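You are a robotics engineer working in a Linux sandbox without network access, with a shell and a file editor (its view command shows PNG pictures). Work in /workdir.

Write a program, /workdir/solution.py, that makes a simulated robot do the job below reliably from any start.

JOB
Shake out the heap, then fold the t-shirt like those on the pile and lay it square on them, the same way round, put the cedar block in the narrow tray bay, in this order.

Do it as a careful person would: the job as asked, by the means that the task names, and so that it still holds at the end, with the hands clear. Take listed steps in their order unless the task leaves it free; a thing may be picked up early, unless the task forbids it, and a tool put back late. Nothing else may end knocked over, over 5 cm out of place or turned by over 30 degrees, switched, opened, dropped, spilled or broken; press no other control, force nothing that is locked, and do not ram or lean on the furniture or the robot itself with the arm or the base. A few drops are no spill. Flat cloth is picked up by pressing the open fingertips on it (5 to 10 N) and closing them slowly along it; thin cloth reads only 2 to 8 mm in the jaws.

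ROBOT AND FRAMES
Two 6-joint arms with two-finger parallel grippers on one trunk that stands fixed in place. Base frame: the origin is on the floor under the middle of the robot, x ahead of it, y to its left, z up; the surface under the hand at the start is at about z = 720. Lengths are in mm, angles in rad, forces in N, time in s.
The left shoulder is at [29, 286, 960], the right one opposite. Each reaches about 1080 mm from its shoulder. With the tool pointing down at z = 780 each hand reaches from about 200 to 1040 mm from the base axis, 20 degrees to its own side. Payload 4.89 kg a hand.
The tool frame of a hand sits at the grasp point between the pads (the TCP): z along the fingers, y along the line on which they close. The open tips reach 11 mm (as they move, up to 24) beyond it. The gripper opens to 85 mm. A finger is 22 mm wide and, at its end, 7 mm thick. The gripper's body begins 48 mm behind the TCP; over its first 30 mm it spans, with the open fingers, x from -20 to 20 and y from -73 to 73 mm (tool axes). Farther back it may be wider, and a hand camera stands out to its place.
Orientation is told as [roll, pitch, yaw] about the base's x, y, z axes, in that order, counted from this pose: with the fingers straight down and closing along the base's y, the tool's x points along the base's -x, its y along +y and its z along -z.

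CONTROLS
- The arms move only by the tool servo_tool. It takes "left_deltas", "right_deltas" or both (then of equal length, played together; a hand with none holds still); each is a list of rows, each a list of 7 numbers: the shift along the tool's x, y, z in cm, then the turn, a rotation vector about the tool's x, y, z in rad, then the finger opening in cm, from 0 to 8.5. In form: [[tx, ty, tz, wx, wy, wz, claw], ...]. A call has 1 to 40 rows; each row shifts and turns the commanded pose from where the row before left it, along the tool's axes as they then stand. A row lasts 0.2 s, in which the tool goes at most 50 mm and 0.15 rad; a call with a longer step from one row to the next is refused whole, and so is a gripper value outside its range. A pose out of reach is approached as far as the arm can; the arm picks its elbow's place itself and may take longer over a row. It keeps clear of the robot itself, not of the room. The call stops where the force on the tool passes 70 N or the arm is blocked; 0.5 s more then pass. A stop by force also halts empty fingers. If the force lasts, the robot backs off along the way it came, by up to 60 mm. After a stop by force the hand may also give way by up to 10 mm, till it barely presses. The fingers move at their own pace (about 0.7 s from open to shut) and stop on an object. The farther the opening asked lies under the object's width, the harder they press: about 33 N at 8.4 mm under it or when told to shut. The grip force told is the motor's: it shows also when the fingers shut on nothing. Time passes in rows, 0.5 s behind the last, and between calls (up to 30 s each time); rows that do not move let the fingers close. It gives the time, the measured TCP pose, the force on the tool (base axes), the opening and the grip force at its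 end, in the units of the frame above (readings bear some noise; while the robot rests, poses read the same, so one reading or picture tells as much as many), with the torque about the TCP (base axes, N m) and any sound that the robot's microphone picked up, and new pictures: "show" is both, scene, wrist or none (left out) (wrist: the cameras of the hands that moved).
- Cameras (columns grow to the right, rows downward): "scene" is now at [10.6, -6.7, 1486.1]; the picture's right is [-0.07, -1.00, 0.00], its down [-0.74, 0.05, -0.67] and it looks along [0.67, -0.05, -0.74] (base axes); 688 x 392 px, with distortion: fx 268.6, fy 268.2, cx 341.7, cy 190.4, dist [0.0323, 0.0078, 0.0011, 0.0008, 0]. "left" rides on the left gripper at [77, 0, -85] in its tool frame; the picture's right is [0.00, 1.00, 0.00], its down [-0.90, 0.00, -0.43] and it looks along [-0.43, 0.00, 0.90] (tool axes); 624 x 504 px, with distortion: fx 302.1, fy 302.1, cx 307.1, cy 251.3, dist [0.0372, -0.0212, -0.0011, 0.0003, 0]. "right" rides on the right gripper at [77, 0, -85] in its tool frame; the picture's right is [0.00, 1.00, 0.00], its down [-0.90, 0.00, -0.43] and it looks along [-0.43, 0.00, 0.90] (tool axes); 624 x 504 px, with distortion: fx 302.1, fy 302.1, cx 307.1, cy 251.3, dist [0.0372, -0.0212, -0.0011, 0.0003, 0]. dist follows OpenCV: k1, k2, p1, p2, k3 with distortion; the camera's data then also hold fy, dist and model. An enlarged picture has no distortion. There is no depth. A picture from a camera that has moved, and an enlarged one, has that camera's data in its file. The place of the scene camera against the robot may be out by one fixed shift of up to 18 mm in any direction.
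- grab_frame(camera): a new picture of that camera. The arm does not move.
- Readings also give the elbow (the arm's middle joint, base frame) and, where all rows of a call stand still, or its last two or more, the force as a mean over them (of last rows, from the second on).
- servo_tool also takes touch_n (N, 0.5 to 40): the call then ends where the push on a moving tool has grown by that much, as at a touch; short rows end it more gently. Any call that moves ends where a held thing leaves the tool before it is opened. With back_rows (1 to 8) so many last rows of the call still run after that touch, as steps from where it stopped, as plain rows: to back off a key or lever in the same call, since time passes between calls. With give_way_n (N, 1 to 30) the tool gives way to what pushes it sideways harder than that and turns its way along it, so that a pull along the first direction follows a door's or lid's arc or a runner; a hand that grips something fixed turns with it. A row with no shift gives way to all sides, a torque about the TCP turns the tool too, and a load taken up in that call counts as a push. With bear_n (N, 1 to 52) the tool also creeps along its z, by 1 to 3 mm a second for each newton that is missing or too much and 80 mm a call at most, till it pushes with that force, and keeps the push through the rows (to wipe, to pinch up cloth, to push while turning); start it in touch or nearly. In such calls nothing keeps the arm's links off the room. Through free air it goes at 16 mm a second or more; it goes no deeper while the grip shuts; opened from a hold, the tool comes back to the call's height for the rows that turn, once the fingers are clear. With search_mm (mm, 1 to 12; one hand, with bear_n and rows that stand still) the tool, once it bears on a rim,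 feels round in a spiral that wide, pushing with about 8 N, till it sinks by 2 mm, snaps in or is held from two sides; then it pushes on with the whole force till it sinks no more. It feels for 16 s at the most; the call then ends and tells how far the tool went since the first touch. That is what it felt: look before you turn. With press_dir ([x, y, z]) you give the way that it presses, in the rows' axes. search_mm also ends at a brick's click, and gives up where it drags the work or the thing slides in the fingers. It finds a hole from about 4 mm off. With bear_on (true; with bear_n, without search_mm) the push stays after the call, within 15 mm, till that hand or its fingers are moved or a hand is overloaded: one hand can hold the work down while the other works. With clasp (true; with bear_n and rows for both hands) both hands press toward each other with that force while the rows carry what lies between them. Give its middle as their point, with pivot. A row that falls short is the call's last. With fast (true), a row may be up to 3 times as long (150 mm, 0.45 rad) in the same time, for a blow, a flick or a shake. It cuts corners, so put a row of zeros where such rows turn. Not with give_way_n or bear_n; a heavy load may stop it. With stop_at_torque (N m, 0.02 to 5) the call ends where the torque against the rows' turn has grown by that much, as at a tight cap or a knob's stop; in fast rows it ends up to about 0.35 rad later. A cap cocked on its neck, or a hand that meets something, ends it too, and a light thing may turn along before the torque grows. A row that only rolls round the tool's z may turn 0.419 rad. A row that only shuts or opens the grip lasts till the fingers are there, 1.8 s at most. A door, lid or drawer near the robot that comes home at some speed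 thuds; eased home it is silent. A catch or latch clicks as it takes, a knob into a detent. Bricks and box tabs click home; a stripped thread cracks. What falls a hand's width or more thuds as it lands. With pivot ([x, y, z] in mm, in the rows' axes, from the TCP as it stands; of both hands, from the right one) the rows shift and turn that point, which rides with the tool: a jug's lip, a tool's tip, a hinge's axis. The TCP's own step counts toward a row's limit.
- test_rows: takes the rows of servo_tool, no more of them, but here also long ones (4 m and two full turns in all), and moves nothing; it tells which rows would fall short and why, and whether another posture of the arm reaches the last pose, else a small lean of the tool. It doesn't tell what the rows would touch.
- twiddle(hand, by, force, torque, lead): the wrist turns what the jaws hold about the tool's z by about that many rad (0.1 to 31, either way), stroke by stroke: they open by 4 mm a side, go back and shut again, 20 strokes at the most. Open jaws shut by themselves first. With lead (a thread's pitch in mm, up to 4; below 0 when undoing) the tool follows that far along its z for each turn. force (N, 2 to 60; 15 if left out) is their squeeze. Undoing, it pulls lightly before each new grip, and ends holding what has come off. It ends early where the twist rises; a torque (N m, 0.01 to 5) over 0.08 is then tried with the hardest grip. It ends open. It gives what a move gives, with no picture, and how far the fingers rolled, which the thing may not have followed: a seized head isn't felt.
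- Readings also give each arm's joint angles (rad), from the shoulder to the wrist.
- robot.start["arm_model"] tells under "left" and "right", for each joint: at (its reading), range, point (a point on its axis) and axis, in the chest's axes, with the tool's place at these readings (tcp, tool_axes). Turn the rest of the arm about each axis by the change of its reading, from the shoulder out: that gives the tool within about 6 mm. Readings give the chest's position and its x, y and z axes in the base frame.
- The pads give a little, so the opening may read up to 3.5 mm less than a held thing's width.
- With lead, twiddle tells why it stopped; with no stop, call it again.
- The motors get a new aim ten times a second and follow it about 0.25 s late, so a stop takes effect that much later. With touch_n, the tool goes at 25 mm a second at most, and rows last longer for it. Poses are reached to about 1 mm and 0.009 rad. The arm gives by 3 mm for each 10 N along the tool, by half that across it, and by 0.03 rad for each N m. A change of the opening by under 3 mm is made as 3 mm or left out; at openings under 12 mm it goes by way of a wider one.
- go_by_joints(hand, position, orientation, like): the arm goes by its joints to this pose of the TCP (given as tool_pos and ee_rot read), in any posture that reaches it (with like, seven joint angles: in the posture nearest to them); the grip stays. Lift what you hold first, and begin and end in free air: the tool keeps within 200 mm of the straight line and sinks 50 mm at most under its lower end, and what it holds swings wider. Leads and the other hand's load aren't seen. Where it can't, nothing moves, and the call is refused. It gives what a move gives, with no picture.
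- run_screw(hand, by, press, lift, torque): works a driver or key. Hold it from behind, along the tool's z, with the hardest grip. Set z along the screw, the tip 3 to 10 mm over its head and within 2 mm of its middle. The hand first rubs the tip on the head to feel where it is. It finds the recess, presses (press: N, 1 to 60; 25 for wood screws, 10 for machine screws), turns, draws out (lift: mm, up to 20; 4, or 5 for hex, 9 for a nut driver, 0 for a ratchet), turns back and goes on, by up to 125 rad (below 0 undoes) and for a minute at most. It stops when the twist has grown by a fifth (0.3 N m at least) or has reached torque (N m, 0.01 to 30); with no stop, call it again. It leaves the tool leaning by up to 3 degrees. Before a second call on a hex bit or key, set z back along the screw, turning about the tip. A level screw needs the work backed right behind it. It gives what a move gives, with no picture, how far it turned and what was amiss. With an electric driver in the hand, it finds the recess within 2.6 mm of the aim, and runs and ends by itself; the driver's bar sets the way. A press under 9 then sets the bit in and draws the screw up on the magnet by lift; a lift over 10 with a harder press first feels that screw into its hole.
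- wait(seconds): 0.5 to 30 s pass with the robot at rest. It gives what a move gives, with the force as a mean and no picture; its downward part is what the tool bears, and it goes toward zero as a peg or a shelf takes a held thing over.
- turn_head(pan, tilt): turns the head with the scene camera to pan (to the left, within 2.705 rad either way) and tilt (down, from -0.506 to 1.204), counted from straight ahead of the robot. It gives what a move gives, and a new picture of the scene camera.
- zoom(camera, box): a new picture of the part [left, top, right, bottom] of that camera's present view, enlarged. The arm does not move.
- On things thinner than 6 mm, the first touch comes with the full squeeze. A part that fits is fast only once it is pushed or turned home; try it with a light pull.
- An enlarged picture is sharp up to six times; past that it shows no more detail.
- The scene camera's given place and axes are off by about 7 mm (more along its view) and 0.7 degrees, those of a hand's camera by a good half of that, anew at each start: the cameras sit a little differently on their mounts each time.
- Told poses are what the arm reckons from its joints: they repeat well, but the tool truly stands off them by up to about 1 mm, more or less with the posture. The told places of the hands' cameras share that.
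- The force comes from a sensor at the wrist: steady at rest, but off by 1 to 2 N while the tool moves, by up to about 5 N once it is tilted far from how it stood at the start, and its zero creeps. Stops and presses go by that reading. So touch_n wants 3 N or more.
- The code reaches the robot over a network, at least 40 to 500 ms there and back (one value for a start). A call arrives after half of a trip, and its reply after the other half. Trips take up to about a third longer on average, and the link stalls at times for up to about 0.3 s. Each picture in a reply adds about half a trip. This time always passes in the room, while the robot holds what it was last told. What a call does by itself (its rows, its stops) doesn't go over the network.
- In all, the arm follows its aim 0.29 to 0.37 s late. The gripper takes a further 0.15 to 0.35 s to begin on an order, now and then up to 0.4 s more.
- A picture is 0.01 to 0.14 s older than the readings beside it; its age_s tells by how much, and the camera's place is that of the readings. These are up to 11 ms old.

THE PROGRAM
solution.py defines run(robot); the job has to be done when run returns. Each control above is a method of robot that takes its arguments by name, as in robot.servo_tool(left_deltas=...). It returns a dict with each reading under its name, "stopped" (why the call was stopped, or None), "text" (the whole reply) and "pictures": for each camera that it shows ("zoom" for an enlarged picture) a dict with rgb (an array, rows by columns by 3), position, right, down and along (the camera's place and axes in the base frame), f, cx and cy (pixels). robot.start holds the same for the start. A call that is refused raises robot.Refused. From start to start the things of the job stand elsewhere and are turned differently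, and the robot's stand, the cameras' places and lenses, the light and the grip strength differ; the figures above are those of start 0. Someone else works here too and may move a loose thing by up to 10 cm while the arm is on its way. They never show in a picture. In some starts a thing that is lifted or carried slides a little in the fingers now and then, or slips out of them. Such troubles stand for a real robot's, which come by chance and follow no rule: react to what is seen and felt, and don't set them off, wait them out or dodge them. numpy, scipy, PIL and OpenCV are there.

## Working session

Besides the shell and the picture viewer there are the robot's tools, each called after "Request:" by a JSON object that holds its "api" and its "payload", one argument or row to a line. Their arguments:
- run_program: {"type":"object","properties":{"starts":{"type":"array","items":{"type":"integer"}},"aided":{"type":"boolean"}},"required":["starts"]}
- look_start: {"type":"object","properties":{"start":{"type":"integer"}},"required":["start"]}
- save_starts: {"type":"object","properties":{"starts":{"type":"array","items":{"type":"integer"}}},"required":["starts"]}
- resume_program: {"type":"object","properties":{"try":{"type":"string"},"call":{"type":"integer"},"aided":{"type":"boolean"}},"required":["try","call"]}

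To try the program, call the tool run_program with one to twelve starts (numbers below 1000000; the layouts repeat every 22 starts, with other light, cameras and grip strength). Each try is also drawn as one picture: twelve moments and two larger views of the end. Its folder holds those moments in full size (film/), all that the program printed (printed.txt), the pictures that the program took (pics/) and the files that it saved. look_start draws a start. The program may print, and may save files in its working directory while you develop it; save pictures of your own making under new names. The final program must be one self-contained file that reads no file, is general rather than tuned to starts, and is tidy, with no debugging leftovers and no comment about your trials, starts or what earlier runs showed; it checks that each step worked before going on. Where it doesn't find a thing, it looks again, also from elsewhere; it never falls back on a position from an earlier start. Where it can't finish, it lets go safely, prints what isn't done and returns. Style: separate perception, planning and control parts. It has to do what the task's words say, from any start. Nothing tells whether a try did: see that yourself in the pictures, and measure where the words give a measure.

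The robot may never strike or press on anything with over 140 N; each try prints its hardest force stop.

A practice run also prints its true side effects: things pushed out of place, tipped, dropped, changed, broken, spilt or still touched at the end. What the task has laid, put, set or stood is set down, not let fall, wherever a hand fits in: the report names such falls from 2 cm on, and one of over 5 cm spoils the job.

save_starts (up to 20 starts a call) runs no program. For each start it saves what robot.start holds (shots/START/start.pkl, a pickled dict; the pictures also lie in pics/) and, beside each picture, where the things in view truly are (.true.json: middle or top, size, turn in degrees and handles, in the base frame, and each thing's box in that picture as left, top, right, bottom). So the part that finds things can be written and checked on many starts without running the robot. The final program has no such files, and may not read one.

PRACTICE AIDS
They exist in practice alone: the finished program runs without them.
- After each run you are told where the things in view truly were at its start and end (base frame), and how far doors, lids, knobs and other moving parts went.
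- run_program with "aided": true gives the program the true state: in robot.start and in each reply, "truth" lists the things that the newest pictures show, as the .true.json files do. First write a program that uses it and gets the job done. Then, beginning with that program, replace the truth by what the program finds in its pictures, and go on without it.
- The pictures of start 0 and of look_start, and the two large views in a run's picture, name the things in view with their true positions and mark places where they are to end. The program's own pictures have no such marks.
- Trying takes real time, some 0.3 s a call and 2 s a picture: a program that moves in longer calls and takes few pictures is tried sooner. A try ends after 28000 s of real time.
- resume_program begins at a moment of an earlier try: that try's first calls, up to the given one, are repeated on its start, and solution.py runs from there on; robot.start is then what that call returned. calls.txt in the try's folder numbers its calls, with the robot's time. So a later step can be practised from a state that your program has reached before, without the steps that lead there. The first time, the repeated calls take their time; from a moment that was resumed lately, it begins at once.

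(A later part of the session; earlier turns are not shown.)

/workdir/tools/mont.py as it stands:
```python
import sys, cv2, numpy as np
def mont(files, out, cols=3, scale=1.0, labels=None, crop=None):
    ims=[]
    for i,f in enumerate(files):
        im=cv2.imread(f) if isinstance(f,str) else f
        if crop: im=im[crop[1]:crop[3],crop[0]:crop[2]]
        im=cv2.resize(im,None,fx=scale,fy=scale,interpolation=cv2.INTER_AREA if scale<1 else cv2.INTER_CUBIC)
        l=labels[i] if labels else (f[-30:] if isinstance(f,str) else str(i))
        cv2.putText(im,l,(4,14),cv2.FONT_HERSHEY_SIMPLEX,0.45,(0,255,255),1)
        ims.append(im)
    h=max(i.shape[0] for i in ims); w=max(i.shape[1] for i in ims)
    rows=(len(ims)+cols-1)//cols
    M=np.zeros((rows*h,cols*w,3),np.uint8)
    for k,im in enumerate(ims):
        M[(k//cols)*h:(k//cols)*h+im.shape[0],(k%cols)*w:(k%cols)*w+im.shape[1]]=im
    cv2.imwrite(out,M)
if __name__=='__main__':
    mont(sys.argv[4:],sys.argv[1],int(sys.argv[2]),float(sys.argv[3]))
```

Request:
{"api": "run_program", "payload": {
  "starts": [0,1,3,4,5,7,8,9,12,15,16,19],
  "aided": true
}}

```text
start 0: the program ran to its end; ended at 869 s after 346 calls; force stops 0; side effects: none; picture: runs/010_start0/film.png
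truly, at the start (base frame, mm): pink t-shirt middle [695.0, 29.0, 755.0], its own corners (two of the hem, then the upper outer ends) [[700.0, 110.0, 722.0], [718.0, 34.0, 721.0], [597.0, 12.0, 721.0], [768.0, 90.0, 723.0]], the middle of its top edge [642.0, -62.0, 721.0], 17% lying open; cedar block middle [540.0, 277.0, 731.0], turned -103.0 degrees; narrow tray bay top [566.0, -317.0, 724.0], turned -112.0 degrees; folded pink t-shirt middle [724.0, -376.0, 755.0], turned -111.0 degrees; white clothes tray middle [699.0, -370.0, 728.0], turned -112.0 degrees
truly, at the end (base frame, mm): pink t-shirt middle [809.0, 25.0, 726.0], its own corners (two of the hem, then the upper outer ends) [[716.0, -29.0, 731.0], [899.0, -260.0, 726.0], [594.0, -102.0, 733.0], [920.0, 315.0, 729.0]], the middle of its top edge [689.0, 165.0, 722.0], 65% lying open; cedar block middle [540.0, 277.0, 731.0], turned -103.0 degrees; narrow tray bay top [566.0, -317.0, 724.0], turned -112.0 degrees; folded pink t-shirt middle [724.0, -376.0, 755.0], turned -111.0 degrees; folded black t-shirt middle [729.0, -382.0, 734.0], turned -112.0 degrees; white clothes tray middle [699.0, -370.0, 728.0], turned -112.0 degrees

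start 1: the program ran to its end; ended at 20 s after 15 calls; force stops 0; side effects: none; picture: runs/010_start1/film.png
truly, at the start (base frame, mm): pink t-shirt middle [718.0, 52.0, 755.0], its own corners (two of the hem, then the upper outer ends) [[665.0, 112.0, 722.0], [731.0, 72.0, 721.0], [661.0, -29.0, 721.0], [727.0, 147.0, 723.0]], the middle of its top edge [745.0, -50.0, 721.0], 17% lying open; cedar block middle [428.0, 141.0, 731.0], turned -16.0 degrees; narrow tray bay top [870.0, -337.0, 724.0], turned -50.0 degrees
truly, at the end (base frame, mm): pink t-shirt middle [718.0, 52.0, 755.0], its own corners (two of the hem, then the upper outer ends) [[665.0, 112.0, 722.0], [731.0, 72.0, 721.0], [661.0, -29.0, 721.0], [727.0, 147.0, 723.0]], the middle of its top edge [745.0, -50.0, 721.0], 17% lying open; cedar block middle [428.0, 141.0, 731.0], turned -16.0 degrees; narrow tray bay top [870.0, -337.0, 724.0], turned -50.0 degrees; folded pink t-shirt middle [997.0, -225.0, 755.0], turned -49.0 degrees; folded black t-shirt middle [1007.0, -227.0, 734.0], turned -51.0 degrees; white clothes tray middle [980.0, -244.0, 728.0], turned -50.0 degrees

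start 3: the program ran to its end; ended at 19 s after 15 calls; force stops 0; side effects: none; picture: runs/010_start3/film.png
truly, at the start (base frame, mm): pink t-shirt middle [795.0, 129.0, 755.0], its own corners (two of the hem, then the upper outer ends) [[800.0, 210.0, 722.0], [818.0, 134.0, 721.0], [697.0, 112.0, 721.0], [868.0, 190.0, 723.0]], the middle of its top edge [742.0, 38.0, 721.0], 17% lying open; cedar block middle [642.0, 394.0, 731.0], turned -75.0 degrees; narrow tray bay top [681.0, -364.0, 724.0], turned -66.0 degrees; folded pink t-shirt middle [834.0, -292.0, 755.0], turned -66.0 degrees; white clothes tray middle [812.0, -306.0, 728.0], turned -66.0 degrees; folded black t-shirt middle [842.0, -293.0, 734.0], turned -67.0 degrees
truly, at the end (base frame, mm): pink t-shirt middle [795.0, 129.0, 755.0], its own corners (two of the hem, then the upper outer ends) [[800.0, 210.0, 722.0], [818.0, 134.0, 721.0], [697.0, 112.0, 721.0], [868.0, 190.0, 723.0]], the middle of its top edge [742.0, 38.0, 721.0], 17% lying open; cedar block middle [642.0, 394.0, 731.0], turned -75.0 degrees; narrow tray bay top [681.0, -364.0, 724.0], turned -66.0 degrees; folded pink t-shirt middle [834.0, -292.0, 755.0], turned -66.0 degrees; folded black t-shirt middle [842.0, -293.0, 734.0], turned -67.0 degrees; white clothes tray middle [812.0, -306.0, 728.0], turned -66.0 degrees

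start 4: the program ran to its end; ended at 455 s after 216 calls; force stops 1, the hardest at 70 N; side effects: none; picture: runs/010_start4/film.png
truly, at the start (base frame, mm): pink t-shirt middle [656.0, 15.0, 755.0], its own corners (two of the hem, then the upper outer ends) [[710.0, -45.0, 722.0], [644.0, -4.0, 721.0], [714.0, 97.0, 721.0], [648.0, -79.0, 723.0]], the middle of its top edge [629.0, 117.0, 721.0], 17% lying open; cedar block middle [392.0, 63.0, 731.0], turned -57.0 degrees; narrow tray bay top [934.0, -423.0, 724.0], turned -56.0 degrees
truly, at the end (base frame, mm): pink t-shirt middle [1043.0, -342.0, 788.0], its own corners (two of the hem, then the upper outer ends) [[1053.0, -268.0, 767.0], [1095.0, -344.0, 767.0], [1174.0, -299.0, 775.0], [997.0, -326.0, 789.0]], the middle of its top edge [1087.0, -323.0, 781.0], 20% lying open; cedar block middle [390.0, 64.0, 731.0], turned -58.0 degrees; narrow tray bay top [934.0, -423.0, 724.0], turned -56.0 degrees; folded pink t-shirt middle [1072.0, -327.0, 755.0], turned -56.0 degrees; folded black t-shirt middle [1085.0, -332.0, 734.0], turned -57.0 degrees; white clothes tray middle [1053.0, -344.0, 728.0], turned -56.0 degrees

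start 5: the program ran to its end; ended at 19 s after 15 calls; force stops 0; side effects: none; picture: runs/010_start5/film.png
truly, at the start (base frame, mm): pink t-shirt middle [645.0, 79.0, 755.0], its own corners (two of the hem, then the upper outer ends) [[650.0, 160.0, 722.0], [668.0, 84.0, 721.0], [547.0, 62.0, 721.0], [718.0, 140.0, 723.0]], the middle of its top edge [592.0, -12.0, 721.0], 17% lying open; cedar block middle [503.0, 328.0, 731.0], turned -110.0 degrees; narrow tray bay top [505.0, -324.0, 724.0], turned -112.0 degrees; folded pink t-shirt middle [663.0, -384.0, 755.0], turned -112.0 degrees; white clothes tray middle [638.0, -378.0, 728.0], turned -112.0 degrees; folded black t-shirt middle [667.0, -390.0, 734.0], turned -113.0 degrees
truly, at the end (base frame, mm): pink t-shirt middle [645.0, 79.0, 755.0], its own corners (two of the hem, then the upper outer ends) [[650.0, 160.0, 722.0], [668.0, 84.0, 721.0], [547.0, 62.0, 721.0], [718.0, 140.0, 723.0]], the middle of its top edge [592.0, -12.0, 721.0], 17% lying open; cedar block middle [503.0, 328.0, 731.0], turned -110.0 degrees; narrow tray bay top [505.0, -324.0, 724.0], turned -112.0 degrees; folded pink t-shirt middle [663.0, -384.0, 755.0], turned -112.0 degrees; folded black t-shirt middle [667.0, -390.0, 734.0], turned -113.0 degrees; white clothes tray middle [638.0, -378.0, 728.0], turned -112.0 degrees

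start 7: the program ran to its end; ended at 632 s after 286 calls; force stops 0; side effects: none; picture: runs/010_start7/film.png
truly, at the start (base frame, mm): pink t-shirt middle [873.0, -202.0, 755.0], its own corners (two of the hem, then the upper outer ends) [[793.0, -195.0, 722.0], [869.0, -179.0, 721.0], [886.0, -301.0, 721.0], [815.0, -127.0, 723.0]], the middle of its top edge [964.0, -257.0, 722.0], 17% lying open; cedar block middle [538.0, 309.0, 731.0], turned -67.0 degrees; narrow tray bay top [537.0, -489.0, 724.0], turned -93.0 degrees; folded pink t-shirt middle [706.0, -494.0, 755.0], turned -92.0 degrees; white clothes tray middle [681.0, -496.0, 728.0], turned -93.0 degrees; folded black t-shirt middle [712.0, -501.0, 734.0], turned -94.0 degrees
truly, at the end (base frame, mm): pink t-shirt middle [755.0, 52.0, 725.0], its own corners (two of the hem, then the upper outer ends) [[503.0, -106.0, 722.0], [509.0, 225.0, 728.0], [871.0, 206.0, 721.0], [850.0, -152.0, 721.0]], the middle of its top edge [969.0, 43.0, 722.0], 89% lying open; cedar block middle [538.0, 309.0, 731.0], turned -67.0 degrees; narrow tray bay top [537.0, -489.0, 724.0], turned -93.0 degrees; white clothes tray middle [681.0, -496.0, 728.0], turned -93.0 degrees; folded pink t-shirt middle [706.0, -494.0, 755.0], turned -92.0 degrees

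start 8: the program ran to its end; ended at 17 s after 15 calls; force stops 0; side effects: none; picture: runs/010_start8/film.png
truly, at the start (base frame, mm): pink t-shirt middle [745.0, 79.0, 755.0], its own corners (two of the hem, then the upper outer ends) [[750.0, 160.0, 722.0], [768.0, 84.0, 721.0], [647.0, 62.0, 721.0], [818.0, 140.0, 723.0]], the middle of its top edge [692.0, -12.0, 721.0], 17% lying open; cedar block middle [616.0, 349.0, 731.0], turned -87.0 degrees; narrow tray bay top [586.0, -313.0, 724.0], turned -98.0 degrees; folded pink t-shirt middle [754.0, -332.0, 755.0], turned -97.0 degrees; folded black t-shirt middle [759.0, -342.0, 734.0], turned -98.0 degrees; white clothes tray middle [728.0, -332.0, 728.0], turned -98.0 degrees
truly, at the end (base frame, mm): pink t-shirt middle [745.0, 79.0, 755.0], its own corners (two of the hem, then the upper outer ends) [[750.0, 160.0, 722.0], [768.0, 84.0, 721.0], [647.0, 62.0, 721.0], [818.0, 140.0, 723.0]], the middle of its top edge [692.0, -12.0, 721.0], 17% lying open; cedar block middle [616.0, 349.0, 731.0], turned -87.0 degrees; narrow tray bay top [586.0, -313.0, 724.0], turned -98.0 degrees; folded pink t-shirt middle [754.0, -332.0, 755.0], turned -97.0 degrees; folded black t-shirt middle [759.0, -342.0, 734.0], turned -98.0 degrees; white clothes tray middle [728.0, -332.0, 728.0], turned -98.0 degrees

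start 9: the program ran to its end; ended at 16 s after 15 calls; force stops 0; side effects: none; picture: runs/010_start9/film.png
truly, at the start (base frame, mm): pink t-shirt middle [725.0, 97.0, 755.0], its own corners (two of the hem, then the upper outer ends) [[720.0, 16.0, 722.0], [702.0, 92.0, 721.0], [823.0, 114.0, 721.0], [652.0, 36.0, 723.0]], the middle of its top edge [778.0, 188.0, 721.0], 17% lying open; cedar block middle [584.0, 314.0, 731.0], turned -57.0 degrees; narrow tray bay top [608.0, -334.0, 724.0], turned -89.0 degrees; folded pink t-shirt middle [776.0, -329.0, 755.0], turned -89.0 degrees; white clothes tray middle [751.0, -332.0, 728.0], turned -89.0 degrees; folded black t-shirt middle [784.0, -332.0, 734.0], turned -90.0 degrees
truly, at the end (base frame, mm): pink t-shirt middle [725.0, 97.0, 755.0], its own corners (two of the hem, then the upper outer ends) [[720.0, 16.0, 722.0], [702.0, 92.0, 721.0], [823.0, 114.0, 721.0], [652.0, 36.0, 723.0]], the middle of its top edge [778.0, 188.0, 721.0], 17% lying open; cedar block middle [584.0, 314.0, 731.0], turned -57.0 degrees; narrow tray bay top [608.0, -334.0, 724.0], turned -89.0 degrees; folded pink t-shirt middle [776.0, -329.0, 755.0], turned -89.0 degrees; folded black t-shirt middle [784.0, -332.0, 734.0], turned -90.0 degrees; white clothes tray middle [751.0, -332.0, 728.0], turned -89.0 degrees

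start 12: the program ran to its end; ended at 19 s after 15 calls; force stops 0; side effects: none; picture: runs/010_start12/film.png
truly, at the start (base frame, mm): pink t-shirt middle [775.0, -114.0, 755.0], its own corners (two of the hem, then the upper outer ends) [[694.0, -109.0, 722.0], [771.0, -91.0, 721.0], [790.0, -213.0, 721.0], [715.0, -40.0, 723.0]], the middle of its top edge [867.0, -167.0, 722.0], 17% lying open; cedar block middle [443.0, 393.0, 731.0], turned -99.0 degrees; narrow tray bay top [443.0, -394.0, 724.0], turned -88.0 degrees; folded pink t-shirt middle [612.0, -383.0, 755.0], turned -87.0 degrees; folded black t-shirt middle [622.0, -385.0, 734.0], turned -88.0 degrees; white clothes tray middle [587.0, -388.0, 728.0], turned -88.0 degrees
truly, at the end (base frame, mm): pink t-shirt middle [775.0, -114.0, 755.0], its own corners (two of the hem, then the upper outer ends) [[694.0, -109.0, 722.0], [771.0, -91.0, 721.0], [790.0, -213.0, 721.0], [715.0, -40.0, 723.0]], the middle of its top edge [867.0, -167.0, 722.0], 17% lying open; cedar block middle [443.0, 393.0, 731.0], turned -99.0 degrees; narrow tray bay top [443.0, -394.0, 724.0], turned -88.0 degrees; folded pink t-shirt middle [612.0, -383.0, 755.0], turned -87.0 degrees; folded black t-shirt middle [622.0, -385.0, 734.0], turned -88.0 degrees; white clothes tray middle [587.0, -388.0, 728.0], turned -88.0 degrees

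start 15: the program ran to its end; ended at 19 s after 15 calls; force stops 0; side effects: none; picture: runs/010_start15/film.png
truly, at the start (base frame, mm): pink t-shirt middle [718.0, -18.0, 755.0], its own corners (two of the hem, then the upper outer ends) [[665.0, 42.0, 722.0], [731.0, 1.0, 721.0], [661.0, -100.0, 721.0], [727.0, 76.0, 723.0]], the middle of its top edge [745.0, -120.0, 721.0], 17% lying open; cedar block middle [456.0, 26.0, 731.0], turned -81.0 degrees; narrow tray bay top [971.0, -474.0, 724.0], turned -42.0 degrees
truly, at the end (base frame, mm): pink t-shirt middle [718.0, -18.0, 755.0], its own corners (two of the hem, then the upper outer ends) [[665.0, 42.0, 722.0], [731.0, 1.0, 721.0], [661.0, -100.0, 721.0], [727.0, 76.0, 723.0]], the middle of its top edge [745.0, -120.0, 721.0], 17% lying open; cedar block middle [456.0, 26.0, 731.0], turned -81.0 degrees; narrow tray bay top [971.0, -474.0, 724.0], turned -42.0 degrees

start 16: the program ran to its end; ended at 21 s after 15 calls; force stops 0; side effects: none; picture: runs/010_start16/film.png
truly, at the start (base frame, mm): pink t-shirt middle [725.0, 97.0, 755.0], its own corners (two of the hem, then the upper outer ends) [[720.0, 16.0, 722.0], [702.0, 92.0, 721.0], [823.0, 114.0, 721.0], [652.0, 36.0, 723.0]], the middle of its top edge [778.0, 188.0, 721.0], 17% lying open; cedar block middle [600.0, 364.0, 731.0], turned -89.0 degrees; narrow tray bay top [617.0, -360.0, 724.0], turned -86.0 degrees; folded pink t-shirt middle [785.0, -345.0, 755.0], turned -86.0 degrees; white clothes tray middle [760.0, -350.0, 728.0], turned -86.0 degrees; folded black t-shirt middle [795.0, -345.0, 734.0], turned -87.0 degrees
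truly, at the end (base frame, mm): pink t-shirt middle [725.0, 97.0, 755.0], its own corners (two of the hem, then the upper outer ends) [[720.0, 16.0, 722.0], [702.0, 92.0, 721.0], [823.0, 114.0, 721.0], [652.0, 36.0, 723.0]], the middle of its top edge [778.0, 188.0, 721.0], 17% lying open; cedar block middle [600.0, 364.0, 731.0], turned -89.0 degrees; narrow tray bay top [617.0, -360.0, 724.0], turned -86.0 degrees; folded pink t-shirt middle [785.0, -345.0, 755.0], turned -86.0 degrees; folded black t-shirt middle [795.0, -345.0, 734.0], turned -87.0 degrees; white clothes tray middle [760.0, -350.0, 728.0], turned -86.0 degrees

start 19: the program ran to its end; ended at 831 s after 337 calls; force stops 0; side effects: none; picture: runs/010_start19/film.png
truly, at the start (base frame, mm): pink t-shirt middle [775.0, 147.0, 755.0], its own corners (two of the hem, then the upper outer ends) [[770.0, 66.0, 722.0], [752.0, 142.0, 721.0], [873.0, 164.0, 721.0], [702.0, 86.0, 723.0]], the middle of its top edge [828.0, 238.0, 721.0], 17% lying open; cedar block middle [621.0, 396.0, 731.0], turned -84.0 degrees; narrow tray bay top [615.0, -340.0, 724.0], turned -94.0 degrees; folded pink t-shirt middle [784.0, -347.0, 755.0], turned -93.0 degrees; white clothes tray middle [758.0, -349.0, 728.0], turned -94.0 degrees; folded black t-shirt middle [790.0, -354.0, 734.0], turned -94.0 degrees
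truly, at the end (base frame, mm): pink t-shirt middle [885.0, 61.0, 726.0], its own corners (two of the hem, then the upper outer ends) [[788.0, 98.0, 722.0], [975.0, 343.0, 724.0], [673.0, 197.0, 726.0], [1007.0, -221.0, 731.0]], the middle of its top edge [762.0, -73.0, 722.0], 65% lying open; cedar block middle [621.0, 396.0, 731.0], turned -84.0 degrees; narrow tray bay top [615.0, -340.0, 724.0], turned -94.0 degrees; folded pink t-shirt middle [784.0, -347.0, 755.0], turned -93.0 degrees; folded black t-shirt middle [790.0, -354.0, 734.0], turned -94.0 degrees; white clothes tray middle [758.0, -349.0, 728.0], turned -94.0 degrees
```

```bash
cd /workdir; for s in 1 3 5; do cat runs/010_start$s/log.txt; done; for s in 0 4 7 19; do head -3 runs/010_start$s/log.txt | cut -c1-260; done;  cat runs/010_start4/log.txt | tail -n +4 | cut -c1-120; python3 tools/mont.py v/a.png 3 0.7 $(ls runs/010_start5/pics/*right.png | tail -3) $(ls runs/010_start1/pics/*right.png | tail -3)
```

```text
variant 1
> __init__ c0 t0 r0
not done: the pile on its tray was not found
end c15 t20 r23
variant 1
> __init__ c0 t0 r0
not done: the pile on its tray was not found
end c15 t18 r22
variant 2
> __init__ c0 t0 r0
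not done: the pile on its tray was not found
end c15 t18 r23
variant 2
> __init__ c0 t0 r0
  cal {'left': [-1.1, -0.6, 4.7, 3.6, 1.4, -0.8], 'right': [4.0, 0.6, 1.5, -0.4, 0.1, -2.4]} mat [686.  49.] 396 366 work [976.  24.] 3.14
variant 1
> __init__ c0 t0 r0
  cal {'left': [1.5, 3.6, 4.8, 0.4, 3.9, -3.2], 'right': [-3.3, -1.7, 0.9, -2.4, 1.2, 0.3]} mat [663.  24.] 397 367 work [963. 102.] 3.14
variant 0
> __init__ c0 t0 r0
  cal {'left': [2.4, 2.7, -9.6, -3.7, 2.2, -0.9], 'right': [-0.9, 2.5, 7.2, -2.4, -1.9, -2.7]} mat [685.  48.] 398 368 work [975.  53.] 3.14
variant 0
> __init__ c0 t0 r0
  cal {'left': [-1.2, 1.4, 2.1, 1.4, 2.6, 4.1], 'right': [-4.2, 4.3, 5.4, -2.7, -0.1, -4.3]} mat [784. 146.] 395 364 work [1044.   61.] 3.14
  pile [1071. -330.] 36 235 209 bay [ 935. -422.] [934.0, -423.0, 724.0] [1072.0, -327.0, 755.0] block [393.  64.] [392.
  look1 c15 area 28  open 0.17 top 128
  flat 13.682 [890.  56.] 190 print False
> take_heap c15 t22 r27
> trail c18 t28 r44
> take_tail c21 t39 r107
  look2 c23 area 35 cut open 0.16 top 177
  pinch {'l': (4.8, [721.0, -73.0], 0.0)}
> trail c29 t52 r184
> take_tail c32 t62 r248
  look3 c34 area 63 cut open 0.31 top 172
  pinch {'r': (5.1, [671.0, 14.0], 0.0)}
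> lay_pair c37 t71 r294
spreading goes on after: stopped in row 12 (left hand): the arm was blocked (forearm on something outside); the commande
> put_down c38 t75 r320
  look4 c47 area 45  open 0.27 top 76
  flat 7.219 [916. 262.] 227 print False
> take_heap c47 t91 r384
> trail c50 t98 r402
> take_tail c53 t107 r448
  look5 c55 area 54 cut open 0.24 top 158
  pinch {'r': (3.7, [763.0, 135.0], 0.0)}
> trail c61 t120 r516
> take_tail c64 t130 r570
  look6 c66 area 85 cut open 0.42 top 169
  pinch {'l': (4.8, [603.0, 252.0], 0.0)}
> lay_pair c69 t139 r614
spreading goes on after: stopped in row 12 (left hand): the arm was blocked; the commanded pose is now the measured one
> put_down c70 t142 r633
  look7 c79 area 41  open 0.25 top 78
  flat 8.204 [829. 307.] 250 print False
> take_heap c79 t158 r700
> trail c86 t171 r741
> take_tail c89 t180 r786
  look8 c91 area 41 cut open 0.20 top 165
  pinch {'r': (4.8, [687.0, 176.0], 0.0)}
> trail c97 t193 r861
> take_tail c100 t203 r945
  look9 c102 area 74 cut open 0.34 top 167
  pinch {'l': (4.4, [695.0, 257.0], 0.0)}
> lay_pair c105 t214 r1010
spreading goes on after: stopped in row 12 (left hand): the arm was blocked (hand on something outside); the commanded p
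> put_down c106 t218 r1031
  look10 c115 area 46  open 0.27 top 65
  flat 6.830 [ 755. -117.] 97 print False
> take_tip c115 t235 r1102
  pinch {'l': (4.4, [745.0, 295.0], 0.0)}
> trail c119 t245 r1119
> take_tail c122 t255 r1196
  look11 c124 area 69 cut open 0.33 top 181
  pinch {'r': (4.8, [602.0, 7.0], 0.0)}
> lay_pair c128 t265 r1256
spreading goes on after: stopped in row 12 (left hand): the force on the tool passed its limit at 70 N (the readings are
> put_down c129 t268 r1273
  look12 c138 area 46  open 0.27 top 76
  flat 6.965 [ 617. -130.] 63 print False
> take_tip c138 t284 r1338
  pinch {'l': (6.1, [731.0, 259.0], 0.0)}
> trail c142 t294 r1356
> take_tail c145 t304 r1413
  look13 c147 area 67 cut open 0.31 top 178
  pinch {'r': (5.4, [707.0, 34.0], 0.0)}
> lay_pair c150 t312 r1472
  span 437
  look14 c160 area 128  open 0.71 top 40
  flat 0.774 [971. 121.] 181 print False
  creased 0.083 [124.   8.] 182
> take_pair c160 t335 r1592
  pinch {'l': (3.7, [558.0, 271.0], 0.0), 'r': (6.5, [562.0, -38.0], 0.0)}
> lay_by_hem c163 t343 r1611
  span 331
  print toward True
> lay_toward_robot c169 t352 r1661
  look15 c175 area 167  open 0.92 top 32
  flat 0.093 [959.  98.] 179 print False
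> fold_side c175 t362 r1701
  pinch {'r': (2.4, [525.0, 272.0], 0.15), 'l': (7.5, [811.0, 302.0], 0.0)}
  look16 c184 area 132  open 0.73 top 35
> fold_side c184 t384 r1785
  pinch {'l': (3.1, [514.0, -52.0], 0.0), 'r': (6.5, [804.0, -97.0], 0.0)}
  look17 c193 area 95  open 0.54 top 34
> fold_across c193 t402 r1849
  pinch {'l': (6.1, [498.0, 186.0], 0.0), 'r': (5.1, [501.0, 30.0], 0.0)}
  look18 c203 area 48  open 0.28 top 39
> stack c203 t420 r1927
  pinch {'r': (7.5, [647.0, 102.0], 0.0)}
end c216 t455 r2051
```

View /workdir/v/a.png

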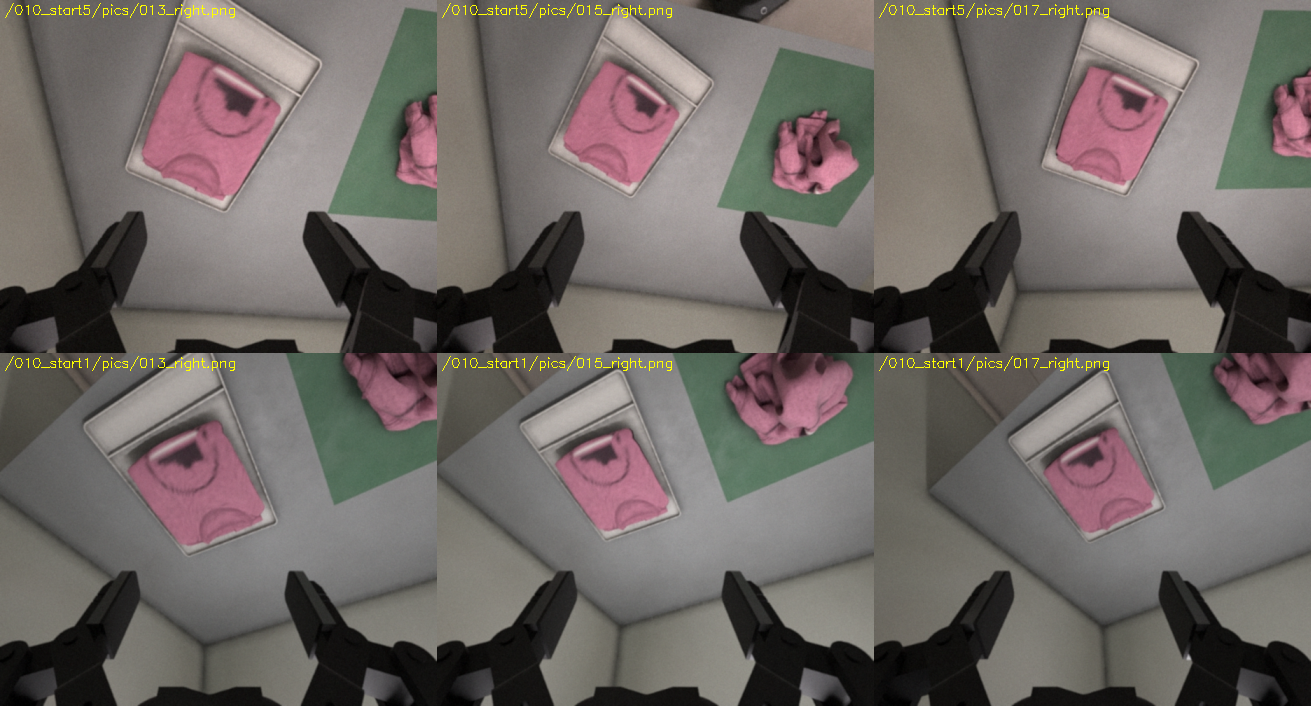

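```bash
cd /workdir; ls; wc -l src/* dev/* tools/*; cat build.sh; ls runs
```

```text
build.sh
dev
pics
runs
shots
solution.py
src
start0
tools
v
  160 src/a_base.py
  359 src/b_see.py
  219 src/c_plan.py
  179 src/d_ctrl.py
  400 src/e_job.py
   23 dev/colstat.py
   58 dev/debug.py
   38 dev/fitcaps.py
   13 dev/fitcaps2.py
   60 dev/lib0.py
  111 dev/lib1.py
   82 dev/mock.py
   21 dev/mockhooks.py
   16 dev/t_plan.py
   19 dev/t_see.py
    6 dev/var1.py
   26 tools/cam.py
   18 tools/mont.py
 1808 total
#!/bin/bash
cd /workdir; cat src/a_base.py src/b_see.py src/c_plan.py src/d_ctrl.py src/e_job.py "$@" > solution.py; python3 -c "import solution" && wc -l solution.py
003_start0
004_start0
004_start2
004_start4
004_start5
005_start0
005_start10
005_start14
005_start16
005_start22
005_start5
005_start8
005_start9
006_start16
007_start16
008_start16
009_start0
009_start22
010_start0
010_start1
010_start12
010_start15
010_start16
010_start19
010_start3
010_start4
010_start5
010_start7
010_start8
010_start9
```

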